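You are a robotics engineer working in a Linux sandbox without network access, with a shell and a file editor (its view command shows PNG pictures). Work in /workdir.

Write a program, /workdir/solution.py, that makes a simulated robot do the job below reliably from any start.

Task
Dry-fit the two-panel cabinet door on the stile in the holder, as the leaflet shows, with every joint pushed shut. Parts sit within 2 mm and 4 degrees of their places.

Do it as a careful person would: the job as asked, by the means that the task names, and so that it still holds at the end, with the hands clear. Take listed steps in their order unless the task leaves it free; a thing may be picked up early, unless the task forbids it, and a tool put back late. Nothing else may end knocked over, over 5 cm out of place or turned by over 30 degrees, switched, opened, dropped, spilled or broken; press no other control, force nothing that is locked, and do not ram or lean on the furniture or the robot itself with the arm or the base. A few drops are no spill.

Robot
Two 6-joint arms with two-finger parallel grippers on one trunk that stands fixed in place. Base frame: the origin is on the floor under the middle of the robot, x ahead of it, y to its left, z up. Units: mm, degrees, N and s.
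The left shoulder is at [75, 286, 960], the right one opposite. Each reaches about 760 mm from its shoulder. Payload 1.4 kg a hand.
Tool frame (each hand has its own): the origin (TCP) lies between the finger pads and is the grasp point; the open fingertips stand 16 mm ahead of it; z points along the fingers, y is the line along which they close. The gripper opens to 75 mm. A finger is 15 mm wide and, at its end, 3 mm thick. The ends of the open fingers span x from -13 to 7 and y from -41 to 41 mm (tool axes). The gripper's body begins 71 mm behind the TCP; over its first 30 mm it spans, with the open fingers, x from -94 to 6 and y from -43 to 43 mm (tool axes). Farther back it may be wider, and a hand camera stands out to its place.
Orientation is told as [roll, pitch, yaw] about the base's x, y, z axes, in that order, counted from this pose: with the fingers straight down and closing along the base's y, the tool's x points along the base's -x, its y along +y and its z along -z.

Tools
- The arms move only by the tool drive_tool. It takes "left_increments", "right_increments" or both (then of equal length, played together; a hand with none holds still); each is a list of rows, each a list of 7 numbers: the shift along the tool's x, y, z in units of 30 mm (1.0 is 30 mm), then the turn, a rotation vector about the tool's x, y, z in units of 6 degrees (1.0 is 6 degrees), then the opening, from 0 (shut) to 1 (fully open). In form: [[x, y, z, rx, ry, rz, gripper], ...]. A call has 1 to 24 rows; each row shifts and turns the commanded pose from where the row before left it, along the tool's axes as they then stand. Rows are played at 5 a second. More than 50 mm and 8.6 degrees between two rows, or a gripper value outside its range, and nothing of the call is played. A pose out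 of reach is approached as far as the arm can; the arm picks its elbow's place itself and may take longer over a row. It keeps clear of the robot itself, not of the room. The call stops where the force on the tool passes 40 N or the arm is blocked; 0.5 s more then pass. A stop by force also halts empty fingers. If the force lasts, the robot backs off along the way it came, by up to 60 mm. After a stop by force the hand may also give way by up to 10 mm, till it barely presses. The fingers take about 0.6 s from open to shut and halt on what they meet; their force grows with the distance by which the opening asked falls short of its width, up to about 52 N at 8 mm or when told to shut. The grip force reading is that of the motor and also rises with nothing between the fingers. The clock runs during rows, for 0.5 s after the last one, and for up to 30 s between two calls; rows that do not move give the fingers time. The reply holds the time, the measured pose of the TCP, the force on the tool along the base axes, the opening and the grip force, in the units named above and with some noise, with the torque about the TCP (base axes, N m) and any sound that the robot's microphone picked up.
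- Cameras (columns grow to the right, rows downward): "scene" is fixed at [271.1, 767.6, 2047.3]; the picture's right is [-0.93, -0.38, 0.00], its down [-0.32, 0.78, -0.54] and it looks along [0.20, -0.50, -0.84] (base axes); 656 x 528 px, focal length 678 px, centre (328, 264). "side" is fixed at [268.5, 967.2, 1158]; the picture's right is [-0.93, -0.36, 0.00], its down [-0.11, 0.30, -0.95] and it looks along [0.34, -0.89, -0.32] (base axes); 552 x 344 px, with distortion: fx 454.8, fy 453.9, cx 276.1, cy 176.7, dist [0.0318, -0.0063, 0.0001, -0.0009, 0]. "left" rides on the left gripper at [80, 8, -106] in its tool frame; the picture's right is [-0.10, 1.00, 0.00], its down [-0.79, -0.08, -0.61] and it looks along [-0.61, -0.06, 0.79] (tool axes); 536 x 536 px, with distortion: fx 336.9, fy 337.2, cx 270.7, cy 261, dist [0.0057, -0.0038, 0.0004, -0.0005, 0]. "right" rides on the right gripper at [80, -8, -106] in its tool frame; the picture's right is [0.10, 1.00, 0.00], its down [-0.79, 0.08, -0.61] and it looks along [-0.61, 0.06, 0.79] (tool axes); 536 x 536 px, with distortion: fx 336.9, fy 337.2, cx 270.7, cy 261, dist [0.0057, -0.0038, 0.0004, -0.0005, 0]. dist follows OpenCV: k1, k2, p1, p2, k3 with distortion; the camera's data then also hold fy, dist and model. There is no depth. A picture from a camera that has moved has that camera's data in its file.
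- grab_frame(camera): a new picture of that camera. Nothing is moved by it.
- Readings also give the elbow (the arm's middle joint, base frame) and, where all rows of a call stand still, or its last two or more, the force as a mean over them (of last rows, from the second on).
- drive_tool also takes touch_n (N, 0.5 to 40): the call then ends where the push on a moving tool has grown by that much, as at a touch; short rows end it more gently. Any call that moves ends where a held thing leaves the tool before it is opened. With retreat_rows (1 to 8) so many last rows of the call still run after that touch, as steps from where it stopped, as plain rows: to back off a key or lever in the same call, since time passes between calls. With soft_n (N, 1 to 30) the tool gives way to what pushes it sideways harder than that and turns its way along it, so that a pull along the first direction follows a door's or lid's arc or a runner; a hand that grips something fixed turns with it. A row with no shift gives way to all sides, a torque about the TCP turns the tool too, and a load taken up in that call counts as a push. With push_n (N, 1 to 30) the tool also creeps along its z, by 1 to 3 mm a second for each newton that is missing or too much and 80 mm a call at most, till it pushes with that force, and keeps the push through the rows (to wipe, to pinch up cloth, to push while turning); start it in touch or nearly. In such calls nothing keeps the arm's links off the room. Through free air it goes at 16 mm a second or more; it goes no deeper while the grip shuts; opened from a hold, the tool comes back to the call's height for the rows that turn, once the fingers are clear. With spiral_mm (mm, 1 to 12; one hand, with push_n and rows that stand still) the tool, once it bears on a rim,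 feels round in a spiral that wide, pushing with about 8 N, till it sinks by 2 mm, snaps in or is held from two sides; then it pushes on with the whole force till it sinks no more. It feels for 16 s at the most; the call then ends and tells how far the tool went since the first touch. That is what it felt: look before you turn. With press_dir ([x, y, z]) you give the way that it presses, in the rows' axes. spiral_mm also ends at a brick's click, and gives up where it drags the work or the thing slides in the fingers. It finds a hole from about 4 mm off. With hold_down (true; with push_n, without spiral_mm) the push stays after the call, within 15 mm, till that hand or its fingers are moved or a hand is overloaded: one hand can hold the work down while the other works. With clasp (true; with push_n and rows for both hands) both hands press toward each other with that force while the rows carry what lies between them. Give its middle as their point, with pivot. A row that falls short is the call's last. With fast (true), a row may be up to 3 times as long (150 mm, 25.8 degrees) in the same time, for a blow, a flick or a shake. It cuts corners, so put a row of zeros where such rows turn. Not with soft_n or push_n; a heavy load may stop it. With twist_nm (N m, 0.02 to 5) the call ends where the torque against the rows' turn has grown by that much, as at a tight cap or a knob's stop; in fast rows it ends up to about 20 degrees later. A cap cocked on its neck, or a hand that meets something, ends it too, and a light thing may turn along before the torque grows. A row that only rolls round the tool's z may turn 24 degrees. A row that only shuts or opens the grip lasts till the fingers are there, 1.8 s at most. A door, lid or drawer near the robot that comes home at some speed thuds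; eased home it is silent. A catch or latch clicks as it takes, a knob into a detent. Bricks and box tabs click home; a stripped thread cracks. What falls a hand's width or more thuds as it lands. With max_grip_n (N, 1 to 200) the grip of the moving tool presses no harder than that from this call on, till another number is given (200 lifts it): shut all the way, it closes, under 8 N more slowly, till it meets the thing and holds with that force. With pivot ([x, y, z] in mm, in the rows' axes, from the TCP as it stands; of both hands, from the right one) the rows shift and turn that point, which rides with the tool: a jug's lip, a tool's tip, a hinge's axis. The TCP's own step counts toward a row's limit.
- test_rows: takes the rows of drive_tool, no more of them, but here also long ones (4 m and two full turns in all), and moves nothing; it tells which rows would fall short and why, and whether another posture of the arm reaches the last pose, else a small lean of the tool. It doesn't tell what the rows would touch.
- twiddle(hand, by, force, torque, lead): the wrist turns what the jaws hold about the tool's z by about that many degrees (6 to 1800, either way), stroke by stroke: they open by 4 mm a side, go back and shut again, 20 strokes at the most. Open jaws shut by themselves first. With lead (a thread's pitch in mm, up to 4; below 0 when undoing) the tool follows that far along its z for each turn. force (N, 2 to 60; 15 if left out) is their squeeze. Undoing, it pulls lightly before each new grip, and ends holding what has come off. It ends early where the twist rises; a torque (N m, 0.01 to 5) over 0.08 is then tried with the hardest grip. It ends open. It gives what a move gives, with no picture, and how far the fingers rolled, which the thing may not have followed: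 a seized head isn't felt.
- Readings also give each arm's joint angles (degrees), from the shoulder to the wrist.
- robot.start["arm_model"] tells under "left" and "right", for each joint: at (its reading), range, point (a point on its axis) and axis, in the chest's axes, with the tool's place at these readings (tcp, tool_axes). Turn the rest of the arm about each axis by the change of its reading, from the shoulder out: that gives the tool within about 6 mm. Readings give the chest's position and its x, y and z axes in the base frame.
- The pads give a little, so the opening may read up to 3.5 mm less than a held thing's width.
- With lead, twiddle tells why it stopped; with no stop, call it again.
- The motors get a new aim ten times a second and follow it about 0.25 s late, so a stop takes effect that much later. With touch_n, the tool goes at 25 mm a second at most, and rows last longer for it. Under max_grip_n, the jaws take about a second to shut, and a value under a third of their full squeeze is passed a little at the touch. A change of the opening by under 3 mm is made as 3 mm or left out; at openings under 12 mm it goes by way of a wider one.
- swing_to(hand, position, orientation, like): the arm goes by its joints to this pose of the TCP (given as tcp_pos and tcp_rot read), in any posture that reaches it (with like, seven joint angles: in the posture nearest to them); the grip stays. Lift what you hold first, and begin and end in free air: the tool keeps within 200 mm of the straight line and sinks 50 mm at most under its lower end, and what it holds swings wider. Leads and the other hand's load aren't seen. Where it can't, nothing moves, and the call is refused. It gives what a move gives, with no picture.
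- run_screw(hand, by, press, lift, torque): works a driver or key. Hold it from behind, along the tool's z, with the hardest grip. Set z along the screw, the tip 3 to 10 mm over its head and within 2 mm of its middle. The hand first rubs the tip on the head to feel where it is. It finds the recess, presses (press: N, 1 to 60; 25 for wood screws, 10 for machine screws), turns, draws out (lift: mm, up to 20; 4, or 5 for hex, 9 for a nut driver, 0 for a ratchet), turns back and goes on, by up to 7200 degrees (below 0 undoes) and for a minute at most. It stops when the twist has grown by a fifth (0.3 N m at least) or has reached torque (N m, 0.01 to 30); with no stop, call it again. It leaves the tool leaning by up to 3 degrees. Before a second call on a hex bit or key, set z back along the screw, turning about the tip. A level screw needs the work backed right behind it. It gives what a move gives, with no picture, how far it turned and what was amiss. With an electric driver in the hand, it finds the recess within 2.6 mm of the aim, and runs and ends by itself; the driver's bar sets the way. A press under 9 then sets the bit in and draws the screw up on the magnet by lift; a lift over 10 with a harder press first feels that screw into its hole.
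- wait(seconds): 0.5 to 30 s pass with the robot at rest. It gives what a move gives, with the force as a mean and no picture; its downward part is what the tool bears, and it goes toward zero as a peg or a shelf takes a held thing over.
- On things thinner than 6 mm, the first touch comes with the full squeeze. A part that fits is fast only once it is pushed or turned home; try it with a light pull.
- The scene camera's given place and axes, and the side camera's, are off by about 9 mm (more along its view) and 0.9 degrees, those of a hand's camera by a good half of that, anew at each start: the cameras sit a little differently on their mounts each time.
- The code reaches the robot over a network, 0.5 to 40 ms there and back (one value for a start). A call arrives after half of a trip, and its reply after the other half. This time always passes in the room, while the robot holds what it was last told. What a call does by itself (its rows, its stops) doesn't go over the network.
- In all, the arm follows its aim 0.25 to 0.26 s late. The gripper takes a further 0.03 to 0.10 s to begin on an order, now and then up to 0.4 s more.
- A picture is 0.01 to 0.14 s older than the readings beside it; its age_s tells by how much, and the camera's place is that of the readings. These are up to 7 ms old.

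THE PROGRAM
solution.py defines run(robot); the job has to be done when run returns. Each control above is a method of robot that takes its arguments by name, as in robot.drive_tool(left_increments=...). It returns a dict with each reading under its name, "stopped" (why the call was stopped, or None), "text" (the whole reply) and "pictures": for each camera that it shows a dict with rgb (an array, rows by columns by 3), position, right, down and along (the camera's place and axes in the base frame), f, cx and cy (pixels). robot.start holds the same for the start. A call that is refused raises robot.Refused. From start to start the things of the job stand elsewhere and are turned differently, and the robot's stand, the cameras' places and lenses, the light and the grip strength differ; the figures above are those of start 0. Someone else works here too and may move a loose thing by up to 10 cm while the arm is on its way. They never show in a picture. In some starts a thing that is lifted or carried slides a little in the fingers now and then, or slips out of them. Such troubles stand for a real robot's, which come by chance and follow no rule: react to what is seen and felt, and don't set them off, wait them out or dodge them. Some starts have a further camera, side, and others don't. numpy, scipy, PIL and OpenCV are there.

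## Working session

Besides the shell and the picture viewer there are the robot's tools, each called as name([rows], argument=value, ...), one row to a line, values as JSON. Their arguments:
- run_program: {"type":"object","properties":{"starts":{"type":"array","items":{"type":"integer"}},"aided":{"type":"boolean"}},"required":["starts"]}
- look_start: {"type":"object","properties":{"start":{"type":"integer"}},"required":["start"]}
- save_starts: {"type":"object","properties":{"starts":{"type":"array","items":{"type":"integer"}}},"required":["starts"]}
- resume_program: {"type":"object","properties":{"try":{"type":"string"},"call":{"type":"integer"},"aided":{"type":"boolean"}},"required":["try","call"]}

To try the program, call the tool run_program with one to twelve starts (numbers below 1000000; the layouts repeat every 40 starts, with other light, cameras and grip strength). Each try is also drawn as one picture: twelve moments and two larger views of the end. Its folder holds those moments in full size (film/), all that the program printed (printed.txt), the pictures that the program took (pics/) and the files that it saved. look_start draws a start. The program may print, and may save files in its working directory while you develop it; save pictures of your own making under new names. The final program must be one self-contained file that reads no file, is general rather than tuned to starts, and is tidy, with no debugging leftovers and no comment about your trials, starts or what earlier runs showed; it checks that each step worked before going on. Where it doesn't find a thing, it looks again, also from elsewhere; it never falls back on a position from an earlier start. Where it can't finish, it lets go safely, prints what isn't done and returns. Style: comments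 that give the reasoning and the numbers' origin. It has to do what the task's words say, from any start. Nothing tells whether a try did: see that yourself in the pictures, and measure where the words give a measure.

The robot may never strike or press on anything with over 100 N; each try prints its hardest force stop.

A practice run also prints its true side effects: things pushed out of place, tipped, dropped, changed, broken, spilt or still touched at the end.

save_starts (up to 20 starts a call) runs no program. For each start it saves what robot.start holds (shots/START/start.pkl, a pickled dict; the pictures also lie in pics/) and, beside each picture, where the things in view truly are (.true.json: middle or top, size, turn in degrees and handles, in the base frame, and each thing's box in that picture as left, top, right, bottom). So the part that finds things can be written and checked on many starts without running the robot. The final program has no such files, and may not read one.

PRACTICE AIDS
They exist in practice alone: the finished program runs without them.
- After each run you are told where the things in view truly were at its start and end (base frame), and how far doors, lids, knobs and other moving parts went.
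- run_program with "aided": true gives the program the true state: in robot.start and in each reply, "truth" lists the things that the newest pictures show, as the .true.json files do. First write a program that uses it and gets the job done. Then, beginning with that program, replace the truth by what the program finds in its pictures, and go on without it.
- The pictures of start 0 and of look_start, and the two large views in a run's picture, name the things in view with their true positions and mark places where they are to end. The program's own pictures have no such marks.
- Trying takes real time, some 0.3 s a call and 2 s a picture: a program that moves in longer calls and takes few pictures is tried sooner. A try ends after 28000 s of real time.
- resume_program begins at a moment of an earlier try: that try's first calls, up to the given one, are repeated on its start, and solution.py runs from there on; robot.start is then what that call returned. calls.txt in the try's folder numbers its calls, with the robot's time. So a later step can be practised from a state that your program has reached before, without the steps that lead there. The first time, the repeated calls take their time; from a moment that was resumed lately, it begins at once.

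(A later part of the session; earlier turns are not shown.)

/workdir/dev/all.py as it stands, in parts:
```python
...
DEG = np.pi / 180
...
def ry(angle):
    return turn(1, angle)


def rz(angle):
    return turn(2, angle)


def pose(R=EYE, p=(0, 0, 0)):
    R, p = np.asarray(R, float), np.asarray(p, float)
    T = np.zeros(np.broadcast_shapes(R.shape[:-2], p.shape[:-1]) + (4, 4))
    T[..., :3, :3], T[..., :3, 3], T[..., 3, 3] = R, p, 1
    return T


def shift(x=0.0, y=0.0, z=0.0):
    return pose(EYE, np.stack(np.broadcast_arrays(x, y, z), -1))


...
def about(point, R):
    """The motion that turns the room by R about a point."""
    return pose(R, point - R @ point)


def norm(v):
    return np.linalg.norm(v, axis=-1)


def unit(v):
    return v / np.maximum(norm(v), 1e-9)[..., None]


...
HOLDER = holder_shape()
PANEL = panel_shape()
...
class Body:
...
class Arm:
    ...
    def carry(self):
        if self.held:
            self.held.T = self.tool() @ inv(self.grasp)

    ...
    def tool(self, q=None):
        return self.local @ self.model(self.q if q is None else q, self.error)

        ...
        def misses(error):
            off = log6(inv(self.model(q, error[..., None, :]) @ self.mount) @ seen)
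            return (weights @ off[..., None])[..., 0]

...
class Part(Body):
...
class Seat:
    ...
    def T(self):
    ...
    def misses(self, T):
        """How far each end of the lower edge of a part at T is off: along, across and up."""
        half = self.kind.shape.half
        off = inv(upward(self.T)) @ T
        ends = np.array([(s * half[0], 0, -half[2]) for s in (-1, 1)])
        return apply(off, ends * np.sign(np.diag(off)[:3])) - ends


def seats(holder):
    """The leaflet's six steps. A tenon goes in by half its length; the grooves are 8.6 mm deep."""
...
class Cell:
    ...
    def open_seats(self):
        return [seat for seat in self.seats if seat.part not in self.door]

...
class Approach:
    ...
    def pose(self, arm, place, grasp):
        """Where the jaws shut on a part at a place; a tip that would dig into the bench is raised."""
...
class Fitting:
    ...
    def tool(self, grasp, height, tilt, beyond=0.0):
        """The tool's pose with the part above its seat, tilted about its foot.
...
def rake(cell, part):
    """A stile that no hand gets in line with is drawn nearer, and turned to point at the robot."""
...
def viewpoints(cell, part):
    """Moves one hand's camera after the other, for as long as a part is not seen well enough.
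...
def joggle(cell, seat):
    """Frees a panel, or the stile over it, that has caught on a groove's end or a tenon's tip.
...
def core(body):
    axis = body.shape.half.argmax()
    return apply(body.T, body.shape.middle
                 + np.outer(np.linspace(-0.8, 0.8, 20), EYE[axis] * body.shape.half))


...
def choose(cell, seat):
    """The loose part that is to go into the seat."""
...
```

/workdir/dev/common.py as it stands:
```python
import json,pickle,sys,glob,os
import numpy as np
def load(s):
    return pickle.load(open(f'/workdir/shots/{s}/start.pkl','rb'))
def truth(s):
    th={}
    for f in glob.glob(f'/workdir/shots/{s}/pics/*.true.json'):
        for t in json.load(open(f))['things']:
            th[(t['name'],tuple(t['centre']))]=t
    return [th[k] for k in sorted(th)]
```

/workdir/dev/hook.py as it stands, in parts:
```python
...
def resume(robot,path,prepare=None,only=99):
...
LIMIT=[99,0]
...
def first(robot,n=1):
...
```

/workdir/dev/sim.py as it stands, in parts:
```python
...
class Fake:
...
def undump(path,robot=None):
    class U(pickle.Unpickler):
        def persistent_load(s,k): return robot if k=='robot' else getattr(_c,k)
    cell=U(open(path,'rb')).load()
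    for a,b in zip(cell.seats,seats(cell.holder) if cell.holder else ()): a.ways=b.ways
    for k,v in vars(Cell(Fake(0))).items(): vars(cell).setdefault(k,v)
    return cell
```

```bash
cd /workdir/dev; cat t42.py; sed -n '/^class Fake/,/^def /p' sim.py | head -50
```

```text
from sim import *
import core
core.say=print; core.true=lambda *a:''; core.log_lag=lambda *a:0
def play(self,aims,**k):
    self.aim=np.array(aims)[-1]; self.q=self.aim; self.carry()
    self.width=max(self.opening,5)
Arm.play=play; Arm.aim_for=lambda s,q,t=0:q; Arm.lead=lambda s,q,f,p=0:0*q
Cell.locate=lambda *a,**k:[]
Arm.anchor=lambda s:0
for f in []:
    import glob
    run=f.split('/')[0]
    for g in sorted(glob.glob(f'/workdir/runs/{run}/s*.pkl'),key=lambda p:p[-8:])[-9:]:
        if 'scene' in g or 'side' in g: continue
        cell=undump(g,Fake(0))
        for s in cell.seats:
            if len(s.rails)>1 and s.part in cell.door and s.gaps(s.part.T).max()>4:
                print(g,s.name,s.gaps(s.part.T)); t=time.time()
                try: joggle(cell,s)
                except Setback as e: print('SB',e)
                print('%.1fs'%(time.time()-t))
# far holders: joggle options, and insertion
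for hx,hy in [(597,90),(647,-60),(647,40),(647,90)]:
    cell=Cell(Fake(0)); cell.missing=[]
    for a in cell.arms: a.q=a.aim=a.parked; a.sightings=[1]
    cell.holder=Body('holder',HOLDER,pose(rz(-90),(hx,hy,774.5))); cell.bodies=[cell.holder]; cell.door=[]; cell.seats=seats(cell.holder)
    for s in cell.seats:
        part=Part('rail' if 'rail' in s.name else 'x',s.kind,s.T)
        if s.kind is PANEL_KIND:
            o=min([(*seat_options(cell,arm,part,s,PANEL_KIND.grasps),arm) for arm in cell.arms],key=lambda o:o[0].min()); i=o[0].argmin(); arm=o[2]; way=o[1][i]
            print(hx,hy,s.name,arm.name,o[0][i],way.lean,way.hold)
            arm.held,arm.grasp,arm.gripped=part,PANEL_KIND.grasps.T[i],6; cell.bodies.append(part)
            arm.q=arm.aim=arm.solve(way.tool(arm.grasp,s.entry+4,way.tilt))[0]; arm.carry()
            print(slide_in(cell,arm,way,0*Z)); release(cell,arm,way); cell.bodies.remove(part)
            arm.q=arm.aim=arm.parked
            for r in s.rails: cell.set_lean(r,0)
            part.T=s.T
        s.part=part; cell.bodies.append(part); cell.door.append(part)
        if len(s.rails)>1:
            part.T=shift(z=7)@s.T
            for arm in []:
                c,a=pick_options(cell,arm,part,8); c2,a2=pick_options(cell,arm,part,145)
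                print('   ',hx,hy,s.name,arm.name,'%.1f'%c.min(),a[c.argmin()] and a[c.argmin()].lean,'%.1f'%c2.min(),a2[c2.argmin()] and a2[c2.argmin()].lean)
            part.T=s.T
class Fake:
    def __init__(s,n): s.start=load(n)
def world(cell,tr,h):
```

```bash
cd /workdir/dev; cat > t59.py <<'E'
from sim import *
import core
np.set_printoptions(precision=1,suppress=True,linewidth=200)
core.say=print; core.true=lambda *a:[]; core.log_lag=lambda *a:0
def play(self,aims,**k):
    self.aim=np.array(aims)[-1]; self.q=self.aim; self.carry()
    self.width=self.opening
Arm.play=play; Arm.aim_for=lambda s,q,t=0:q; Arm.lead=lambda s,q,f,p=0:0*q
Cell.locate=lambda *a,**k:[]
Arm.anchor=lambda s:0
cell=undump('../runs/049_start185/state0068.pkl',Fake(25))
for a in cell.arms: a.q=a.aim=a.parked
rake(cell,choose(cell,cell.seats[0]))
for hx,hy in [(497,30),(597,90),(647,-60),(647,90)]:
    cell=Cell(Fake(0)); cell.missing=[]
    for a in cell.arms: a.q=a.aim=a.parked; a.sightings=[1]
    cell.holder=Body('holder',HOLDER,pose(rz(-90),(hx,hy,774.5))); cell.bodies=[cell.holder]; cell.door=[]; cell.seats=seats(cell.holder)
    for s in cell.seats[:9]:
        part=Part('rail' if 'rail' in s.name else 'x',s.kind,s.T)
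        s.part=part; cell.bodies.append(part); cell.door.append(part)
        if len(s.rails)>1:
            for arm in viewpoints(cell,part):
                C=arm.tool()@arm.mount; d=part.T[:3,3]-C[:3,3]; print(hx,hy,s.name,arm.name,'sight',unit(d)*10,norm(d).round()); break
            for a,b in ((8.6,0),(0,8.6)):
                part.T = s.T @ shift(z=(a + b) / 2) @ about(-PANEL.half * Z, ry((a - b) / 121 / DEG))
                print('   ',s.misses(part.T).ravel())
                try: joggle(cell,s)
                except Setback as e: print('SB',e)
            part.T=s.T
E
python3 t59.py 2>&1 | grep -v "raised\|let down\|pinched"
```

```text
rake 0.3 left 0 [676.9 180.  750.4  68.3 -72.4 -71.2] [724.7 337.5 762.9 104.   98.2  39.7] []
hooked [-0. -0. -0.] [-2.9 -0.1  0.5] []
raked [ 0. -0. -0.] [-2.9 -0.1  0.5]
ADRIFT left [ 0.  0.  0.  0. -0. -0.]
497 30 left panel left sight [ 9.9 -0.  -1.5] 340.0
    [ 0.2 -0.   8.6 -0.2  0.   0. ]
joggle left 0.4 [21.4  0.  63.1] [ 0.6  0.  -0.8] {'lean': 0, 'slant': 0, 'spare': 20, 'cost': 0.0}
ADRIFT right [ 0.  0.  0.  0. -0.  0.]
ADRIFT left [ 0.  0.  0. -0. -0. -0.]
ADRIFT left [-0.  0.  0.  0. -0.  0.]
ADRIFT left [ 0.  0.  0.  0. -0.  0.]
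    [ 0.2 -0.   0.  -0.2  0.   8.6]
joggle left 0.5 [-2.6  0.  63.1] [ 0.6 -0.  -0.8] {'lean': 0, 'slant': 0, 'spare': 20, 'cost': 0.0}
ADRIFT right [ 0.  0.  0. -0. -0.  0.]
ADRIFT left [ 0. -0.  0.  0. -0. -0.]
ADRIFT left [ 0.  0.  0.  0.  0. -0.]
ADRIFT left [ 0.  0. -0.  0.  0. -0.]
ADRIFT right [-0.  0.  0.  0.  0.  0.]
497 30 right panel right sight [ 9.9 -0.  -1.5] 340.0
    [ 0.2 -0.   8.6 -0.2  0.   0. ]
joggle right 0.4 [ 3.5 -0.  62. ] [-0.9  0.  -0.5] {'lean': 0, 'slant': 0, 'spare': 20, 'cost': 0.0}
ADRIFT left [ 0.  0.  0.  0.  0. -0.]
ADRIFT right [ 0.  0.  0. -0.  0. -0.]
ADRIFT right [ 0.  0.  0.  0. -0.  0.]
ADRIFT right [ 0.  0. -0.  0. -0. -0.]
    [ 0.2 -0.   0.  -0.2  0.   8.6]
joggle right 0.5 [-21.4   0.   63.1] [-0.6  0.  -0.8] {'lean': 10, 'slant': 0, 'spare': 25.0, 'cost': 0.16000000000000003}
ADRIFT left [ 0.  0.  0.  0.  0. -0.]
ADRIFT right [-0.  0.  0.  0. -0. -0.]
ADRIFT right [ 0.  0.  0.  0. -0. -0.]
ADRIFT right [-0.  0.  0. -0. -0.  0.]
ADRIFT left [-0.  0. -0. -0. -0. -0.]
597 90 left panel left sight [ 9.9  0.  -1.5] 340.0
    [ 0.2 -0.   8.6 -0.2  0.   0. ]
joggle left 1.0 [21.4  0.  63.1] [ 0.6  0.  -0.8] {'lean': 20, 'slant': 0, 'spare': 30.0, 'cost': 0.6400000000000001}
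ADRIFT right [-0.  0.  0.  0.  0.  0.]
ADRIFT left [-0. -0.  0.  0.  0. -0.]
ADRIFT left [-0.  0.  0.  0.  0.  0.]
ADRIFT left [ 0. -0.  0.  0. -0. -0.]
    [ 0.2 -0.   0.  -0.2  0.   8.6]
joggle left 1.1 [-24.   0.  64.] [ 0.  0. -1.] {'lean': 20, 'slant': 0, 'spare': 30.0, 'cost': 0.6400000000000001}
ADRIFT right [-0.  0.  0.  0.  0. -0.]
ADRIFT left [ 0. -0. -0. -0.  0. -0.]
ADRIFT left [ 0.  0.  0.  0.  0. -0.]
ADRIFT left [ 0.  0.  0. -0.  0. -0.]
ADRIFT left [ 0. -0.  0. -0.  0. -0.]
597 90 right panel left sight [ 9.9  0.  -1.5] 340.0
    [ 0.2 -0.   8.6 -0.2  0.   0. ]
joggle right 1.0 [ 3.5 -0.  62. ] [-0.9  0.  -0.5] {'lean': 10, 'slant': 0, 'spare': 25.0, 'cost': 0.16000000000000003}
ADRIFT left [-0. -0.  0.  0. -0.  0.]
ADRIFT right [ 0.  0.  0.  0. -0. -0.]
ADRIFT right [ 0. -0.  0. -0. -0.  0.]
ADRIFT right [-0. -0.  0.  0.  0. -0.]
    [ 0.2 -0.   0.  -0.2  0.   8.6]
joggle left 1.3 [-25.4   0.   63.8] [ 0.3 -0.  -0.9] {'lean': 20, 'slant': 0, 'spare': 30.0, 'cost': 0.6400000000000001}
ADRIFT right [ 0.  0.  0.  0. -0. -0.]
ADRIFT left [ 0.  0.  0. -0. -0.  0.]
ADRIFT left [-0.  0.  0.  0.  0. -0.]
ADRIFT left [-0.  0.  0. -0.  0. -0.]
ADRIFT right [ 0.  0.  0. -0.  0.  0.]
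647 -60 right panel right sight [ 9.9 -0.  -1.5] 340.0
    [ 0.2 -0.   8.6 -0.2  0.   0. ]
joggle right 1.9 [ 2.6 -0.  63.1] [-0.6  0.  -0.8] {'lean': 30, 'slant': 0, 'spare': 35.0, 'cost': 1.44}
ADRIFT left [ 0.  0.  0. -0.  0.  0.]
ADRIFT right [-0.  0.  0.  0.  0. -0.]
ADRIFT right [ 0.  0.  0.  0. -0.  0.]
ADRIFT right [0. 0. 0. 0. 0. 0.]
    [ 0.2 -0.   0.  -0.2  0.   8.6]
joggle right 1.8 [-21.4   0.   63.1] [-0.6  0.  -0.8] {'lean': 30, 'slant': 0, 'spare': 35.0, 'cost': 1.44}
ADRIFT left [ 0.  0.  0.  0.  0. -0.]
ADRIFT right [-0.  0. -0. -0. -0. -0.]
ADRIFT right [-0. -0. -0.  0. -0. -0.]
ADRIFT right [-0.  0.  0. -0.  0.  0.]
ADRIFT left [ 0.  0. -0. -0. -0.  0.]
647 -60 left panel left sight [ 9.9  0.  -1.5] 340.0
    [ 0.2 -0.   8.6 -0.2  0.   0. ]
joggle left 2.4 [-3.5  0.  62. ] [ 0.9 -0.  -0.5] {'lean': 30, 'slant': 0, 'spare': 35.0, 'cost': 1.44}
ADRIFT right [-0.  0.  0. -0. -0.  0.]
ADRIFT left [ 0.  0. -0.  0. -0. -0.]
ADRIFT left [ 0.  0. -0.  0. -0. -0.]
ADRIFT left [-0.  0.  0. -0. -0.  0.]
    [ 0.2 -0.   0.  -0.2  0.   8.6]
joggle left 1.9 [-3.5  0.  62. ] [ 0.9 -0.  -0.5] {'lean': 30, 'slant': 0, 'spare': 35.0, 'cost': 1.44}
ADRIFT right [-0.  0.  0. -0.  0. -0.]
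ADRIFT left [ 0.  0.  0. -0. -0.  0.]
ADRIFT left [ 0.  0.  0.  0.  0. -0.]
ADRIFT left [ 0.  0. -0. -0.  0.  0.]
ADRIFT left [ 0.  0. -0. -0.  0. -0.]
647 90 left panel left sight [ 9.9  0.  -1.5] 340.0
    [ 0.2 -0.   8.6 -0.2  0.   0. ]
joggle left 1.8 [21.4  0.  63.1] [ 0.6  0.  -0.8] {'lean': 30, 'slant': 0, 'spare': 35.0, 'cost': 1.44}
ADRIFT right [ 0.  0. -0. -0. -0.  0.]
ADRIFT left [ 0.  0.  0.  0.  0. -0.]
ADRIFT left [-0.  0.  0. -0.  0.  0.]
ADRIFT left [ 0.  0.  0. -0. -0. -0.]
    [ 0.2 -0.   0.  -0.2  0.   8.6]
joggle left 1.9 [-24.   0.  64.] [ 0.  0. -1.] {'lean': 30, 'slant': 0, 'spare': 35.0, 'cost': 1.44}
ADRIFT right [-0.  0.  0. -0.  0. -0.]
ADRIFT left [0. 0. 0. 0. 0. 0.]
ADRIFT left [ 0. -0.  0.  0.  0. -0.]
ADRIFT left [ 0.  0.  0. -0. -0. -0.]
ADRIFT left [ 0.  0. -0.  0.  0. -0.]
647 90 right panel left sight [ 9.9  0.  -1.5] 340.0
    [ 0.2 -0.   8.6 -0.2  0.   0. ]
joggle right 2.0 [ 3.5 -0.  62. ] [-0.9  0.  -0.5] {'lean': 30, 'slant': 0, 'spare': 35.0, 'cost': 1.44}
ADRIFT left [ 0.  0.  0. -0. -0. -0.]
ADRIFT right [-0.  0.  0.  0. -0. -0.]
ADRIFT right [ 0. -0.  0.  0.  0.  0.]
ADRIFT right [-0.  0.  0. -0. -0.  0.]
    [ 0.2 -0.   0.  -0.2  0.   8.6]
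joggle left 2.5 [-25.4   0.   63.8] [ 0.3 -0.  -0.9] {'lean': 30, 'slant': 0, 'spare': 35.0, 'cost': 1.44}
ADRIFT right [-0.  0.  0. -0. -0. -0.]
ADRIFT left [ 0.  0.  0. -0.  0. -0.]
ADRIFT left [ 0.  0.  0. -0. -0. -0.]
ADRIFT left [ 0.  0. -0. -0.  0.  0.]
```

```bash
cd /workdir; for f in runs/04[0-9]_*/trace.txt runs/03[5-9]_*/trace.txt; do grep -h "] joggle\|] seated\|] true\|SETBACK" $f | awk -v f=$f '/joggle/ && prev ~ /panel/ {print substr(f,6,13), "BEFORE", prev; print "     ", $0; want=1; prev=$0; next} want {print "      AFTER", $0; want=0} {prev=$0}' ; done | sed "s/'slant.*//" | cut -c1-150
```

```text
047_start120/ BEFORE [946] seated left panel [ 0.   0.1  3.6  0.  -0.4  4.4] [0.1 0. ]
      [946] joggle left 1.5 [-37.2   0.   62.4   0.  110.   -0. ] {'lean': 30, 
      AFTER [968] seated left panel [ 0.1  0.6  3.1  0.1 -0.3  1.8] [-0.  -0.1]
047_start130/ BEFORE [789] seated left panel [ 0.5  3.2  3.1  0.2 -3.4  7.2] [ 0.  -0.1]
      [789] joggle left 0.6 [ 15.6   0.   70.    0.  140.    0. ] {'lean': 10, 
      AFTER [808] SETBACK the left arm does not reach
047_start137/ BEFORE [621] seated right panel [-0.2 -0.7  7.  -0.3  0.3  2.2] [-0.6 -0.5]
      [621] joggle right 1.0 [  37.2    0.    62.4  147.4    0.  -103.2] {'lean': 20, 
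      AFTER [641] seated right panel [ 0.1 -0.4  1.4  0.1  0.6  1.4] [-0.3 -0.5]
047_start156/ BEFORE [740] seated left panel [-0.1 -0.   2.5 -0.1 -0.4  4.1] [-0. -0.]
      [740] joggle left 0.2 [-35.3   0.   66.5   0.  120.   -0. ] {'lean': 10, 
      AFTER [763] seated left panel [ 0.1  0.3  0.8  0.1 -0.2  1. ] [-1.  -1.4]
049_start166/ BEFORE [606] seated left panel [ 0.2  0.2  2.   0.2 -0.2  4.7] [-0. -0.]
      [606] joggle left 1.1 [ -4.4   0.   72.2 177.3  -0.   31.3] {'lean': 20, 
      AFTER [623] SETBACK the left arm was stopped: stopped in row 3 (left hand): the force on the tool passed its limit at 40 N (the readings are fro
049_start188/ BEFORE [616] seated left panel [-0.4 -0.3  9.3 -0.5 -0.7  4.6] [-0.  -0.1]
      [616] joggle left 0.1 [-37.2   0.   62.4   0.  110.   -0. ] {'lean': 0, 
      AFTER [636] seated left panel [-0.1  0.9  3.  -0.1 -1.1  1.9] [-0.  -0.3]
049_start188/ BEFORE [662] seated left panel [-2.3 -0.4  8.9 -2.5 -0.1  0.8] [ 0.3 -0.1]
      [662] joggle left 0.0 [-37.2   0.   62.4   0.  110.   -0. ] {'lean': 0, 
      AFTER [683] seated left panel [-0.3 -0.1  6.7 -0.4 -1.3  3. ] [-0.3 -0.2]
049_start188/ BEFORE [710] seated left panel [-1.5 -0.1  8.7 -1.8 -0.1  0.3] [ 0.1 -0.3]
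      [710] joggle left 0.0 [-37.2   0.   62.4   0.  110.   -0. ] {'lean': 0, 
      AFTER [728] seated left panel [ 0.2  0.3  0.9  0.2 -0.4  4.5] [ 0.2 -0.4]
049_start188/ BEFORE [728] seated left panel [ 0.2  0.3  0.9  0.2 -0.4  4.5] [ 0.2 -0.4]
      [728] joggle left 0.1 [ 12.7   0.   66.5   0.  120.    0. ] {'lean': 0, 
      AFTER [753] seated left panel [ 1.   0.9  1.6  0.7 -1.   9.4] [0.8 0.2]
```

```bash
cd /workdir; cat > solution.py <<'E'
import os; os.environ["OMP_NUM_THREADS"]="1"
import sys
sys.path.insert(0,"/workdir/dev")
import hook
from hook import *
hook.LIMIT[0]=3
def prepare(cell):
    seat=cell.open_seats()[0]; seat.part.jammed=0; cell.door.append(seat.part); seat.part.T=seat.T@shift(z=3)
def run(robot):
    if robot.start["clock"]>10: hook.resume(robot,"/workdir/runs/049_start188/setback0753.pkl",prepare,only=1)
    else: hook.first(robot,1)
E
```

```text
(no output)
```

run_program(starts=[185,225], aided=true)

```text
start 185: the program ran to its end; ended at 753 s after 328 calls; force stops 0; side effects: dr stile0 is still touched; picture: runs/050_start185/film.png
truly, at the start (base frame, mm): door stile middle [419.0, 37.0, 750.0], turned -89.0 degrees; narrow rail middle [505.0, 281.0, 750.0], turned -77.0 degrees; wide rail middle [545.0, 384.0, 750.0], turned -96.0 degrees; narrow rail middle [538.0, 508.0, 750.0], turned -84.0 degrees; beech tenon middle [456.0, -244.0, 765.0], turned -97.0 degrees; beech tenon middle [448.0, -309.0, 765.0], turned -97.0 degrees; beech tenon middle [506.0, -250.0, 765.0], turned -97.0 degrees; beech tenon middle [498.0, -316.0, 765.0], turned -97.0 degrees; beech tenon middle [556.0, -256.0, 765.0], turned -97.0 degrees; beech tenon middle [547.0, -322.0, 765.0], turned -97.0 degrees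; door panel middle [646.0, -312.0, 818.0], turned -63.0 degrees; door panel middle [696.0, -286.0, 818.0], turned -63.0 degrees; door stile middle [677.0, 176.0, 750.0], turned -93.0 degrees; tenon block middle [502.0, -283.0, 749.0], turned -97.0 degrees
truly, at the end (base frame, mm): door stile middle [419.0, 37.0, 750.0], turned -89.0 degrees; narrow rail middle [505.0, 281.0, 750.0], turned -77.0 degrees; wide rail middle [545.0, 384.0, 750.0], turned -96.0 degrees; narrow rail middle [538.0, 508.0, 750.0], turned -84.0 degrees; beech tenon middle [456.0, -244.0, 765.0], turned -97.0 degrees; beech tenon middle [448.0, -309.0, 765.0], turned -97.0 degrees; beech tenon middle [506.0, -250.0, 765.0], turned -97.0 degrees; beech tenon middle [498.0, -316.0, 765.0], turned -97.0 degrees; beech tenon middle [556.0, -256.0, 765.0], turned -97.0 degrees; beech tenon middle [547.0, -322.0, 765.0], turned -97.0 degrees; door panel middle [646.0, -312.0, 818.0], turned -63.0 degrees; door panel middle [696.0, -286.0, 818.0], turned -63.0 degrees; door stile middle [621.0, 42.0, 792.0], turned -94.0 degrees; panel stand middle [674.0, -298.0, 753.0], turned -63.0 degrees; tenon block middle [502.0, -283.0, 749.0], turned -97.0 degrees
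EXC
calls 328

start 225: the program ran to its end; ended at 758 s after 328 calls; force stops 1, the hardest at 40 N; side effects: dr stile0 is still touched; picture: runs/050_start225/film.png
truly, at the start (base frame, mm): door stile middle [419.0, 37.0, 750.0], turned -89.0 degrees; narrow rail middle [505.0, 281.0, 750.0], turned -77.0 degrees; wide rail middle [545.0, 384.0, 750.0], turned -96.0 degrees; narrow rail middle [538.0, 508.0, 750.0], turned -84.0 degrees; beech tenon middle [456.0, -244.0, 765.0], turned -97.0 degrees; beech tenon middle [448.0, -309.0, 765.0], turned -97.0 degrees; beech tenon middle [506.0, -250.0, 765.0], turned -97.0 degrees; beech tenon middle [498.0, -316.0, 765.0], turned -97.0 degrees; beech tenon middle [556.0, -256.0, 765.0], turned -97.0 degrees; beech tenon middle [547.0, -322.0, 765.0], turned -97.0 degrees; door panel middle [646.0, -312.0, 818.0], turned -63.0 degrees; door panel middle [696.0, -286.0, 818.0], turned -63.0 degrees; door stile middle [677.0, 176.0, 750.0], turned -93.0 degrees; tenon block middle [502.0, -283.0, 749.0], turned -97.0 degrees
truly, at the end (base frame, mm): door stile middle [419.0, 37.0, 750.0], turned -89.0 degrees; narrow rail middle [490.0, 275.0, 750.0], turned -79.0 degrees; wide rail middle [543.0, 384.0, 750.0], turned -96.0 degrees; narrow rail middle [538.0, 508.0, 750.0], turned -84.0 degrees; beech tenon middle [456.0, -244.0, 765.0], turned -97.0 degrees; beech tenon middle [448.0, -309.0, 765.0], turned -97.0 degrees; beech tenon middle [506.0, -250.0, 765.0], turned -97.0 degrees; beech tenon middle [498.0, -316.0, 765.0], turned -97.0 degrees; beech tenon middle [556.0, -256.0, 765.0], turned -97.0 degrees; beech tenon middle [547.0, -322.0, 765.0], turned -97.0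 degrees; door panel middle [646.0, -312.0, 818.0], turned -63.0 degrees; door panel middle [696.0, -286.0, 818.0], turned -63.0 degrees; door stile middle [596.0, 38.0, 792.0], turned -90.0 degrees; tenon block middle [502.0, -283.0, 749.0], turned -97.0 degrees; panel stand middle [674.0, -298.0, 753.0], turned -63.0 degrees
EXC
calls 328
```

resume_program(try="049_start188", call=616, aided=true)

```text
start 188: the program ran to its end; ended at 1909 s after 455 calls; force stops 0; side effects: none; picture: runs/051_start188/film.png
truly, at the start (base frame, mm): door stile middle [443.0, -57.0, 750.0], turned -90.0 degrees; narrow rail middle [420.0, 193.0, 750.0], turned -89.0 degrees; wide rail middle [472.0, 267.0, 750.0], turned -93.0 degrees; narrow rail middle [411.0, 392.0, 750.0], turned -111.0 degrees; beech tenon middle [365.0, -351.0, 765.0], turned -120.0 degrees; beech tenon middle [331.0, -408.0, 765.0], turned -120.0 degrees; beech tenon middle [408.0, -376.0, 765.0], turned -120.0 degrees; beech tenon middle [375.0, -433.0, 765.0], turned -120.0 degrees; beech tenon middle [451.0, -401.0, 765.0], turned -120.0 degrees; beech tenon middle [418.0, -458.0, 765.0], turned -120.0 degrees; door panel middle [630.0, -397.0, 818.0], turned -125.0 degrees; door panel middle [676.0, -429.0, 818.0], turned -125.0 degrees; door stile middle [667.0, -120.0, 750.0], turned 75.0 degrees; tenon block middle [391.0, -405.0, 749.0], turned -120.0 degrees
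truly, at the end (base frame, mm): door stile middle [443.0, -57.0, 750.0], turned -90.0 degrees; narrow rail middle [459.0, 208.0, 750.0], turned 30.0 degrees; wide rail middle [546.0, -62.0, 862.0], turned -90.0 degrees; narrow rail middle [546.0, -219.0, 862.0], turned 90.0 degrees; beech tenon middle [546.0, -61.0, 797.0], turned -90.0 degrees; beech tenon middle [546.0, 98.0, 797.0], turned -90.0 degrees; beech tenon middle [407.0, -376.0, 765.0], turned -121.0 degrees; beech tenon middle [547.0, -218.0, 797.0], turned -90.0 degrees; beech tenon middle [450.0, -401.0, 765.0], turned -121.0 degrees; beech tenon middle [416.0, -458.0, 765.0], turned -121.0 degrees; door panel middle [547.0, -143.0, 861.0], turned -90.0 degrees; door panel middle [619.0, 70.0, 774.0], turned -28.0 degrees; door stile middle [547.0, -60.0, 774.0], turned -90.0 degrees; leaflet middle [858.0, 295.0, 873.0], turned -90.0 degrees; tenon block middle [390.0, -404.0, 749.0], turned -121.0 degrees
setback: the left panel has not gone into its seat
setback: the panel is not in its seat
setback: not found: panel
EXC
calls 455
```

```bash
cd /workdir; ./trc 188 | grep -v "still\|] groove\|] above\|] look" | cut -c1-270 | head -120
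```

```text
[2] ===== left panel
[4] rests [214. 207.1 214.8 216.2 216.4 219.5 225.7]
[6] seated left panel [-0.5 -0.8 8.3 -0.6 1. 4.8] [0.3 0.8] [([547.0, -142.0, 861.0], -90.0, 0), ([547.0, 21.0, 867.0], -90.0, 2)]
[25] press right 0 3 give 7.2 pitch 90 sunk 1.7 [-0.4 -0. 9. -0.6 -0.1 1.4] [2. 1. 2.4] [-0.2 0.3]
[29] press right 0 5 give 7.1 pitch 90 sunk 0.1 [-0.4 -0. 8.9 -0.6 -0.1 1.2] [2.1 0.3 2.9] [-0.2 0.4]
[32] rests [255.4 241.1 238.9 245.9 236. 259.4 250.7]
[34] seated left panel [-0.3 -0. 7.8 -0.6 -0.3 0.3] [-0.3 -0.4] [([547.0, -144.0, 863.0], -90.0, 2), ([547.0, 20.0, 865.0], -90.0, 4)]
[34] joggle left 0.9 [-3.5 0. 62.] [0.9 -0. -0.5] {'lean': 10, 'slant': 0, 'spare': 25.0, 'cost': 0.16000000000000003}
[44] pinched 7.2
[45] raised [5.7 -6.1 1.8 1. 0.8 -2.1] [-5. 1.5 -6.7] [([544.0, -144.0, 863.0], -90.0, 3), ([544.0, 20.0, 865.0], -90.0, 5)]
[46] let down [-0.7 -4.3 -0.8 1. 0.1 -1.5] [-4.4 0.3 0.3] [([544.0, -144.0, 863.0], -90.0, 3), ([544.0, 19.0, 865.0], -90.0, 5)]
[52] rests [202.5 198.8 201. 205.3 200.1 215. 213.1]
[54] seated left panel [0.1 0.9 8.9 -0.2 -0.5 0.4] [-0.3 -0.4] [([547.0, -143.0, 862.0], -90.0, 1), ([547.0, 20.0, 866.0], -90.0, 3)]
[54] joggle left 0.8 [-3.5 0. 62.] [0.9 -0. -0.5] {'lean': 10, 'slant': 0, 'spare': 25.0, 'cost': 0.16000000000000003}
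[63] pinched 6.3
[64] raised [5.3 -7.6 2.8 1. 0.7 -2.] [-6.5 0.6 -7.2] [([543.0, -144.0, 863.0], -90.0, 4), ([543.0, 20.0, 865.0], -90.0, 5)]
[65] let down [-0.5 -5.3 -0.2 0.9 0.4 -2.2] [-5.3 -0.1 -0.4] [([544.0, -144.0, 863.0], -90.0, 3), ([543.0, 19.0, 865.0], -90.0, 5)]
[71] rests [202.1 196. 198.6 203.5 197.6 215.9 209.7]
[73] seated left panel [-0.4 1.1 7.7 -0.5 -0.9 1.8] [-0.3 -0.5] [([547.0, -144.0, 862.0], -90.0, 1), ([547.0, 20.0, 866.0], -90.0, 3)]
[73] joggle left 0.9 [-3.5 0. 62.] [0.9 -0. -0.5] {'lean': 10, 'slant': 0, 'spare': 25.0, 'cost': 0.16000000000000003}
[85] pinched 5.3
[86] raised [0.9 -5.3 -0.6 0.9 0.2 -1.6] [-5.1 1. -1.4] [([544.0, -144.0, 863.0], -90.0, 3), ([544.0, 19.0, 865.0], -90.0, 5)]
[87] let down [-4.2 -3.4 -2.5 0.7 -0.4 -1.3] [-4.2 0.2 4.2] [([546.0, -144.0, 863.0], -90.0, 2), ([545.0, 19.0, 865.0], -90.0, 4)]
[93] rests [207.2 203.5 206.7 207.6 204.2 214.2 215.2]
[95] seated left panel [-0.3 -0.3 8.1 -0.4 -0.6 2.] [-0.1 -0.3] [([547.0, -144.0, 863.0], -90.0, 1), ([547.0, 20.0, 865.0], -90.0, 4)]
[95] joggle left 0.9 [-3.5 0. 62.] [0.9 -0. -0.5] {'lean': 10, 'slant': 0, 'spare': 25.0, 'cost': 0.16000000000000003}
[105] pinched 5.9
[106] raised [5.4 -9.9 1.7 1.7 0.4 -2.8] [-8.7 1.4 -7.2] [([542.0, -144.0, 863.0], -90.0, 5), ([541.0, 19.0, 865.0], -90.0, 6)]
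[107] let down [0.5 -6.3 -1.1 1.3 0.4 -2.3] [-6.2 1.2 -1.1] [([544.0, -144.0, 863.0], -90.0, 3), ([543.0, 19.0, 866.0], -90.0, 5)]
[113] rests [204. 199.8 195.2 208. 201.1 212.8 214.1]
[115] seated left panel [-0.3 -0. 7.8 -0.4 -0.7 3.] [-0.2 -0.2] [([547.0, -143.0, 862.0], -90.0, 1), ([547.0, 20.0, 866.0], -90.0, 3)]
[115] joggle left 0.9 [21.4 0. 63.1] [0.6 0. -0.8] {'lean': 20, 'slant': 0, 'spare': 30.0, 'cost': 0.6400000000000001}
[131] pinched 9.3
[132] raised [-1.2 -6.9 -2.6 1.5 -0.1 -0.9] [-7.4 0.7 0.3] [([544.0, -143.0, 862.0], -90.0, 3), ([543.0, 20.0, 866.0], -89.0, 5), ([658.0, -403.0, 753.0], -134.0, 0)]
[133] let down [-5.6 -5.4 -5.7 1.3 -0.5 -0.5] [-7.8 -0.4 5.7] [([544.0, -144.0, 863.0], -90.0, 3), ([543.0, 19.0, 866.0], -89.0, 5), ([658.0, -403.0, 753.0], -134.0, 0)]
[138] rests [231.9 230.3 230.6 231.6 226.6 243.9 239.6]
[140] seated left panel [-0.1 -0. 9.3 -0.3 -0.2 1.7] [0.1 0.2] [([547.0, -143.0, 862.0], -90.0, 1), ([547.0, 20.0, 866.0], -90.0, 3), ([658.0, -403.0, 753.0], -134.0, 0)]
[140] joggle left 0.9 [-3.5 0. 62.] [0.9 -0. -0.5] {'lean': 10, 'slant': 0, 'spare': 25.0, 'cost': 0.16000000000000003}
[150] pinched 8.2
[151] raised [3. -10.4 0.5 1.7 -0. -2.4] [-9.8 1.2 -4.6] [([542.0, -143.0, 862.0], -90.0, 5), ([541.0, 20.0, 866.0], -90.0, 6)]
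[152] let down [-1.4 -5.1 -1.7 1. -0.4 -1.6] [-5.4 0.7 1.1] [([545.0, -143.0, 862.0], -90.0, 3), ([544.0, 20.0, 866.0], -90.0, 4)]
[157] rests [223.3 218.5 222. 225.7 222.7 233.3 234.6]
[159] seated left panel [-0.6 0.3 8.3 -0.6 0.1 4.4] [-0. 0.1] [([547.0, -143.0, 861.0], -90.0, 0), ([547.0, 21.0, 867.0], -90.0, 3)]
[159] joggle right 0.8 [26.6 0. 63.1] [-0.6 0. -0.8] {'lean': 10, 'slant': 0, 'spare': 25.0, 'cost': 0.16000000000000003}
[168] pinched 5.3
[169] raised [0.2 9.4 1.7 -1.8 -0.4 1.5] [-9. 1. -3.1] [([544.0, -143.0, 861.0], -90.0, 3), ([543.0, 21.0, 867.0], -90.0, 5), ([658.0, -403.0, 753.0], -134.0, 0)]
[170] let down [-3.8 5.7 -2. -0.9 -0.6 1.] [-6.3 1.8 2.8] [([545.0, -143.0, 861.0], -90.0, 2), ([544.0, 21.0, 867.0], -90.0, 3), ([658.0, -403.0, 753.0], -134.0, 0)]
[175] rests [234.9 231.2 235.7 238. 236.7 243.1 248.]
[177] seated left panel [-0.4 0.5 8.4 -0.4 0.1 4.7] [0. 0.] [([547.0, -143.0, 861.0], -90.0, 0), ([547.0, 21.0, 867.0], -90.0, 2), ([658.0, -403.0, 753.0], -134.0, 0)]
[194] press right 0 3 give 7.2 pitch 90 sunk 1.2 [-0.4 -0. 8.8 -0.6 -0.1 1.4] [1.1 0.7 2.7] [-0.3 0.3]
[198] press right 0 5 give 7.2 pitch 90 sunk 0.6 [-0.4 -0. 8.8 -0.6 -0.1 1.3] [0.6 0.7 2.8] [-0.4 0.3]
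[201] rests [224.3 209.4 205.6 211.8 204.2 224.1 219.6]
[203] seated left panel [-0.4 -0.1 7.6 -0.7 -0.2 0.4] [-0.2 -0.2] [([547.0, -144.0, 863.0], -90.0, 2), ([547.0, 19.0, 865.0], -90.0, 4)]
[203] joggle left 0.9 [-3.5 0. 62.] [0.9 -0. -0.5] {'lean': 10, 'slant': 0, 'spare': 25.0, 'cost': 0.16000000000000003}
[218] pinched 6.2
[219] raised [4.5 -8.5 0.9 1.6 0.7 -2.3] [-7.6 1.7 -5.7] [([543.0, -144.0, 863.0], -90.0, 4), ([543.0, 19.0, 866.0], -90.0, 6)]
[220] let down [-1.2 -7.1 -1.9 1. -0.3 -2.1] [-7.3 1.1 0.7] [([544.0, -144.0, 863.0], -90.0, 3), ([543.0, 19.0, 866.0], -90.0, 5)]
[226] rests [204.7 196.3 199.4 206.9 201.5 212.8 211.9]
[228] seated left panel [0.1 -0.2 9. -0.1 -0.4 1.1] [-0.2 -0.2] [([547.0, -144.0, 862.0], -90.0, 1), ([547.0, 20.0, 866.0], -90.0, 3)]
[228] joggle left 0.9 [-3.5 0. 62.] [0.9 -0. -0.5] {'lean': 10, 'slant': 0, 'spare': 25.0, 'cost': 0.16000000000000003}
[237] pinched 6.1
[238] raised [4.3 -7.9 2.1 1.3 0.4 -2.] [-6.9 0.5 -6.] [([543.0, -144.0, 862.0], -90.0, 4), ([542.0, 20.0, 865.0], -90.0, 6)]
[239] let down [-1.5 -6.3 -0.5 1.1 -0.2 -1.8] [-6.5 -0.4 0.4] [([543.0, -144.0, 863.0], -90.0, 4), ([543.0, 19.0, 865.0], -90.0, 5)]
[245] rests [217.7 214.5 213.9 221.3 216.9 229.9 229.7]
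[247] seated left panel [-0. -0.2 9.5 -0.3 -0.1 1.] [-0.1 -0.1] [([547.0, -144.0, 862.0], -90.0, 1), ([547.0, 20.0, 866.0], -90.0, 3)]
[247] joggle left 0.8 [-3.5 0. 62.] [0.9 -0. -0.5] {'lean': 10, 'slant': 0, 'spare': 25.0, 'cost': 0.16000000000000003}
[256] pinched 6.3
[257] raised [4.3 -7.4 1.5 1.2 0.1 -1.9] [-6.5 1.1 -5.6] [([543.0, -144.0, 862.0], -90.0, 4), ([542.0, 20.0, 866.0], -90.0, 5)]
[258] let down [-2. -6. -1. 1. -0.3 -1.5] [-6.3 -0.2 1.1] [([544.0, -144.0, 863.0], -90.0, 3), ([543.0, 19.0, 865.0], -90.0, 5)]
[264] rests [230.8 228.4 227.5 234. 227.9 242.2 240.2]
[266] seated left panel [-0.1 0. 9.4 -0.4 0.4 1.] [-0.1 -0.1] [([547.0, -144.0, 862.0], -90.0, 1), ([547.0, 20.0, 866.0], -90.0, 3)]
[266] true 9.41175941509141 [([547.0, 20.0, 866.0], -90.0, 3)]
[266] SETBACK the left panel has not gone into its seat
[272] ===== left panel
[273] show L042
[273] plan 2.8 left [-37.2 0. 62.4 0. 110. -0.] {'lean': 20, 'slant': 0, 'spare': 30.0, 'cost': 0.6400000000000001} (np.float64(10.0), 133)
[283] drive_tool ['heard: thud']
[285] clamped 5.1 [6. -0. 1.2 0. 0.7 -0.]
[287] lifted True [546.1 2. 1021.6] [0. -1. -0.1] [-0.3 -0.1 0.9] [([565.0, 24.0, 1015.0], -88.0, 21)]
[287] plan 1.4 left [-36.2 0.3 56.7 0.2 106.9 -0.1] None (np.float64(6.0), 133)
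[292] line 7 [1.8 -1.7 -0.5 1.2 -1.6 3.4]
[297] line 4 [0.5 -0.2 1.5 1.1 -0.2 3.6]
[302] line 4 [-0.1 0.1 -1.6 0. 0.1 -1.3]
[302] cant [-0.8 -0.5 0.2 1. 1.4 0.2]
[304] dab 0 [-0.2 -0.1 0.7] [1.3 -0.1 -1.]
[308] dab 0 [1.2 1.3 -0.5] [-2.2 0.8 -1.8]
[310] entered [-2.9 1.7 130. -2.9 1.5 130.8] [-2.2 0.8 -1.8] [0.1 0.7]
[313] entered [-5.2 -6. 115.6 -5.2 -7.5 114.1] [4. 0.1 -0.4] [1.7 0.7]
[313] sunk in 4.5 14 133 [7.3 0.4 1.2 -0.1 0.7 -0.6]
[316] line 7 [-7.6 8.8 -4.6 -7.8 8.8 -9.1]
[323] line 4 [-3.1 -1.6 5.6 -0.6 -1.7 6.4]
[330] line 4 [0.4 -2.3 2.1 -0.5 -2.3 3.9]
[334] line 4 [0.1 0.5 0.4 0.1 0.5 0.4]
[334] cant [-0.8 -0.5 0.2 1. 1.4 0.2]
[337] dab 0 [1.1 0.3 3.1] [-2.6 -1.2 -1.1]
[338] dab 1.2 [-2.8 2.7 -8.3] [-4.2 -1. -1.9]
[343] dab 0 [2.5 -2.7 8.] [2.2 0.7 2.]
[347] dab 0 [2.4 -2.1 8.] [-2.4 -0.7 -0.3]
[350] dab 0 [1.6 1.9 -4.4] [-12.6 0.1 -5.5]
[352] entered [-2.2 1.7 126.4 -2.2 -0.3 126.7] [-12.6 0.1 -5.5] [0.1 0.7]
[355] entered [-4.4 0.1 119. -4.5 -1.1 116.7] [3.1 -0.3 -1.5] [3.8 2.9]
[355] sunk in 4.5 14 119.03182547401096 [7. 1.7 0.6 -0.2 0.7 -0.3]
[357] drive_tool ['heard: thud']
[358] stood up 5 15.334955325933382 [-0.1 0.3 -0.9 -0.2 0.1 0.5] 18.11776991851883
[363] followed [-36. -6.7 -4.9 -5.8 -42.4 -40.7 -38.8 -38.8 -51.6 -53.6 -54.8 -49.7 -44. -55.3 -55. -42.2 -41.5] [0. -0.1 9.6 0. -0.1 10.1]
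[366] followed [-48.4 7.1 13.2 14.1 -22.5 -42.6 -54.5 -52.8 -59.6 -52.4 -51.8 -46.2 -46.2 -64.6 -66.9 -55.3 -57.3] [0.1 0.3 10.8 0.1 0.3 11.7]
[368] rests [176. 156.6 162.6 156.5 156.2 156. 158.]
[372] rests [169.6 185.4 160.3 163.7 160.4 170. 161.6]
[374] SETBACK the panel is not in its seat
[380] ===== left panel
[381] find panel 0.44 [590.7 35.4 743.1 89.6 -9.6 -9.6]
[384] find panel 0.50 [599.4 39.7 743. 89.2 -14.7 -14.8]
[386] find panel 0.59 [620. 53.8 742.9 90. -1.5 -1.5]
[388] ev -1 margin 26.4 [60.5 3. 72.]
[388] examine panel left share 0.38/89 like 0.55 [616.3 20.1 742.8 90.5 1.2 0.7]
[388] show L064
[390] ev 14 margin 8.3 [60.5 3. 72.]
[390] examine panel left share 0.69/49 like 0.61 [608.5 40.6 741.6 28.4 -105.6 96.2]
[390] show L066
[395] ev 10 margin 6.0 [60.5 3. 72.]
```

```bash
cd /workdir; ./trc 185 | grep -v "still\|] groove\|] above\|] look\|] find\|] show\|] examine\|]  *ev " | cut -c1-250 | head -90
```

```text
[104] ===== lower stile
[106] rake 0.3 left 0 [676.8 180.1 750.5 -67. 71. -72.1] [724.6 337.6 763. 103.9 98.2 39.7] [([419.0, 37.0, 750.0], -89.0, 90), ([677.0, 176.0, 750.0], -93.0, 90)]
[117] hooked [0.9 0.1 0.7] [-2.6 -0.6 0.7] [([419.0, 37.0, 750.0], -89.0, 90), ([677.0, 176.0, 750.0], -93.0, 90)]
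[118] raked [7.4 1.1 8.1] [3.6 -0.3 -0.1]
[136] rake 0.1 left 0 [673.4 180.8 750.5 -72.3 62.6 -63.6] [685.1 349.5 764.2 103.9 100.7 11.5] [([419.0, 37.0, 750.0], -89.0, 90), ([674.0, 177.0, 750.0], -82.0, 90)]
[145] hooked [0.4 -0.1 1.3] [-3.2 0. 0.3] [([419.0, 37.0, 750.0], -89.0, 90), ([674.0, 177.0, 750.0], -82.0, 90)]
[146] raked [11.6 4.4 11.1] [2.1 1.3 1.4]
[165] rake -0.1 left 0 [683.1 185.2 750.9 -76.3 55.9 -56.6] [668.6 348.3 765.9 -126.3 92.8 -22.3] [([419.0, 37.0, 750.0], -89.0, 90), ([683.0, 181.0, 750.0], -72.0, 90)]
[181] hooked [-0.3 0.4 -1.7] [1.4 0.2 -0.2] [([419.0, 37.0, 750.0], -89.0, 90), ([683.0, 181.0, 750.0], -72.0, 90)]
[182] raked [10.5 6. 9.3] [2.4 1.5 2.3]
[202] plan 5.1 left [-37.5 -9.5 -0. 29.6 110.4 110.4] {'lean': 13, 'slant': 8, 'spare': 20.0, 'cost': 1.4304000000000001} (np.float64(-11.0), 24)
[216] clamped 45.1 [-7.4 0. -8.7 -0. 1. 0.]
[218] lifted True [700.7 200.4 792.4] [0.6 -0.8 -0.] [0.8 0.6 0.2] [([705.0, 191.0, 791.0], -53.0, 81)]
[218] plan 2.2 left [-35.3 -17.8 0. 27.6 109.4 110.7] None (np.float64(-11.0), 24)
[223] line 7 [8.9 0.3 8. 10.7 0.3 5.4]
[230] line 4 [-1.3 -7.3 0.4 -3.1 -7.3 -0.5]
[235] line 4 [1.4 1.5 0.2 1.1 1.5 -0.6]
[242] line 4 [-0.9 -0.8 1.6 1.5 -0.8 2.3]
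[247] line 4 [-0. -0.9 0.5 -0.5 -0.9 0.7]
[251] wedge [2. 11. 6.5] [-0. -5.9 29.7 -0. -6.2 28.7] [-1. 0.4 0.2] 44.6
[252] wedge [3 11 0] [-4.4 -1.2 28.8 -4.5 4.2 26.2] [-5. 1.4 2.5] 44.6
[253] wedge [4. 11. 0.] [-3.8 -1. 28.7 -3.8 3.9 26.7] [-3.9 1. 1.2] 44.6
[254] wedge [6 11 0] [-3.5 -0.8 28.2 -3.6 3.2 26.4] [-4.8 2.1 0.9] 44.6
[256] entered [-2.3 1.2 28. -2.3 0.3 27.7] [-4.8 2.1 0.9] []
[259] line 7 [6.8 2.4 -11.1 6.3 2.4 -7.1]
[266] line 4 [6. 2.1 -9.5 0.2 2.8 12.]
[273] line 4 [5.2 2.1 -8.1 -1.2 2.4 6.6]
[274] FAR 0 left [5.3 -3.2 2.3 0.3 0.2 -1.6] [0.7 -0.4 0.7 -0.5 0.5 -1.5] [4.1 0.6 -5.1]
[275] FAR 1 left [4.8 -3.3 2. 0.3 0.4 -1.5] [0.6 -0.5 0.6 -0.5 0.2 -1.4] [8.6 -0.5 -7.3]
[277] drive_tool ['stopped in row 2 (left hand): the held thing left the tool; the commanded pose is now the measured one']
[277] PRINT setback: the left arm was stopped: stopped in row 2 (left hand): the held thing left the tool; the commanded pose is now the measured one
[277] SETBACK the left arm was stopped: stopped in row 2 (left hand): the held thing left the tool; the commanded pose is now the measured one
[283] ===== lower stile
[304] plan 2.9 left [29.2 -10.6 0. 15.7 119.3 119.3] {'lean': 30, 'slant': 0, 'spare': 35.0, 'cost': 1.44} (np.float64(-8.0), 23)
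[312] PRINT setback: the jaws did not close on the stile
[312] SETBACK the jaws did not close on the stile
[318] ===== lower stile
[319] plan 3.0 left [29.2 -10.6 0. 15.7 119.3 119.3] {'lean': 30, 'slant': 0, 'spare': 35.0, 'cost': 1.44} (np.float64(-8.0), 23)
[328] PRINT setback: the jaws did not close on the stile
[328] SETBACK the jaws did not close on the stile
[328] Traceback (most recent call last):
 File "/workdir/dev/all.py", line 3248, in persist
 return step()
 File "/workdir/dev/hook.py", line 63, in complete
 dump(cell,f'state{N[1]:04d}.pkl'); _complete(cell,seat)
 ~~~~~~~~~^^^^^^^^^^^
 File "/workdir/dev/all.py", line 3260, in complete
 fill(cell, seat)
 ~~~~^^^^^^^^^^^^
 File "/workdir/dev/all.py", line 3214, in fill
 take(cell, plan, part)
 ~~~~^^^^^^^^^^^^^^^^^^
 File "/workdir/dev/all.py", line 1913, in take
 clamp(arm, part, grasp.width)
 ~~~~~^^^^^^^^^^^^^^^^^^^^^^^^
 File "/workdir/dev/all.py", line 1841, in clamp
 raise Setback(f"the jaws did not close on the {part.name}")
core.Setback: the jaws did not close on the stile

During handling of the above exception, another exception occurred:

Traceback (most recent call last):
 File "/workdir/dev/hook.py", line 132, in first
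 for seat in cell.seats[:n]: persist(cell,functools.partial(complete,cell,seat))
 ~~~~~~~^^^^^^^^^^^^^^^^^^^^^^^^^^^^^^^^^^^^^^^^^^^^
 File "/workdir/dev/all.py", line 3252, in persist
 regain(cell)
 ~~~~~~^^^^^^
 File "/workdir/dev/hook.py", line 122, in regain
 if LIMIT[1]>=LIMIT[0]: raise Enough()
 ^^^^^^^^^^^^^^
hook.Enough
```

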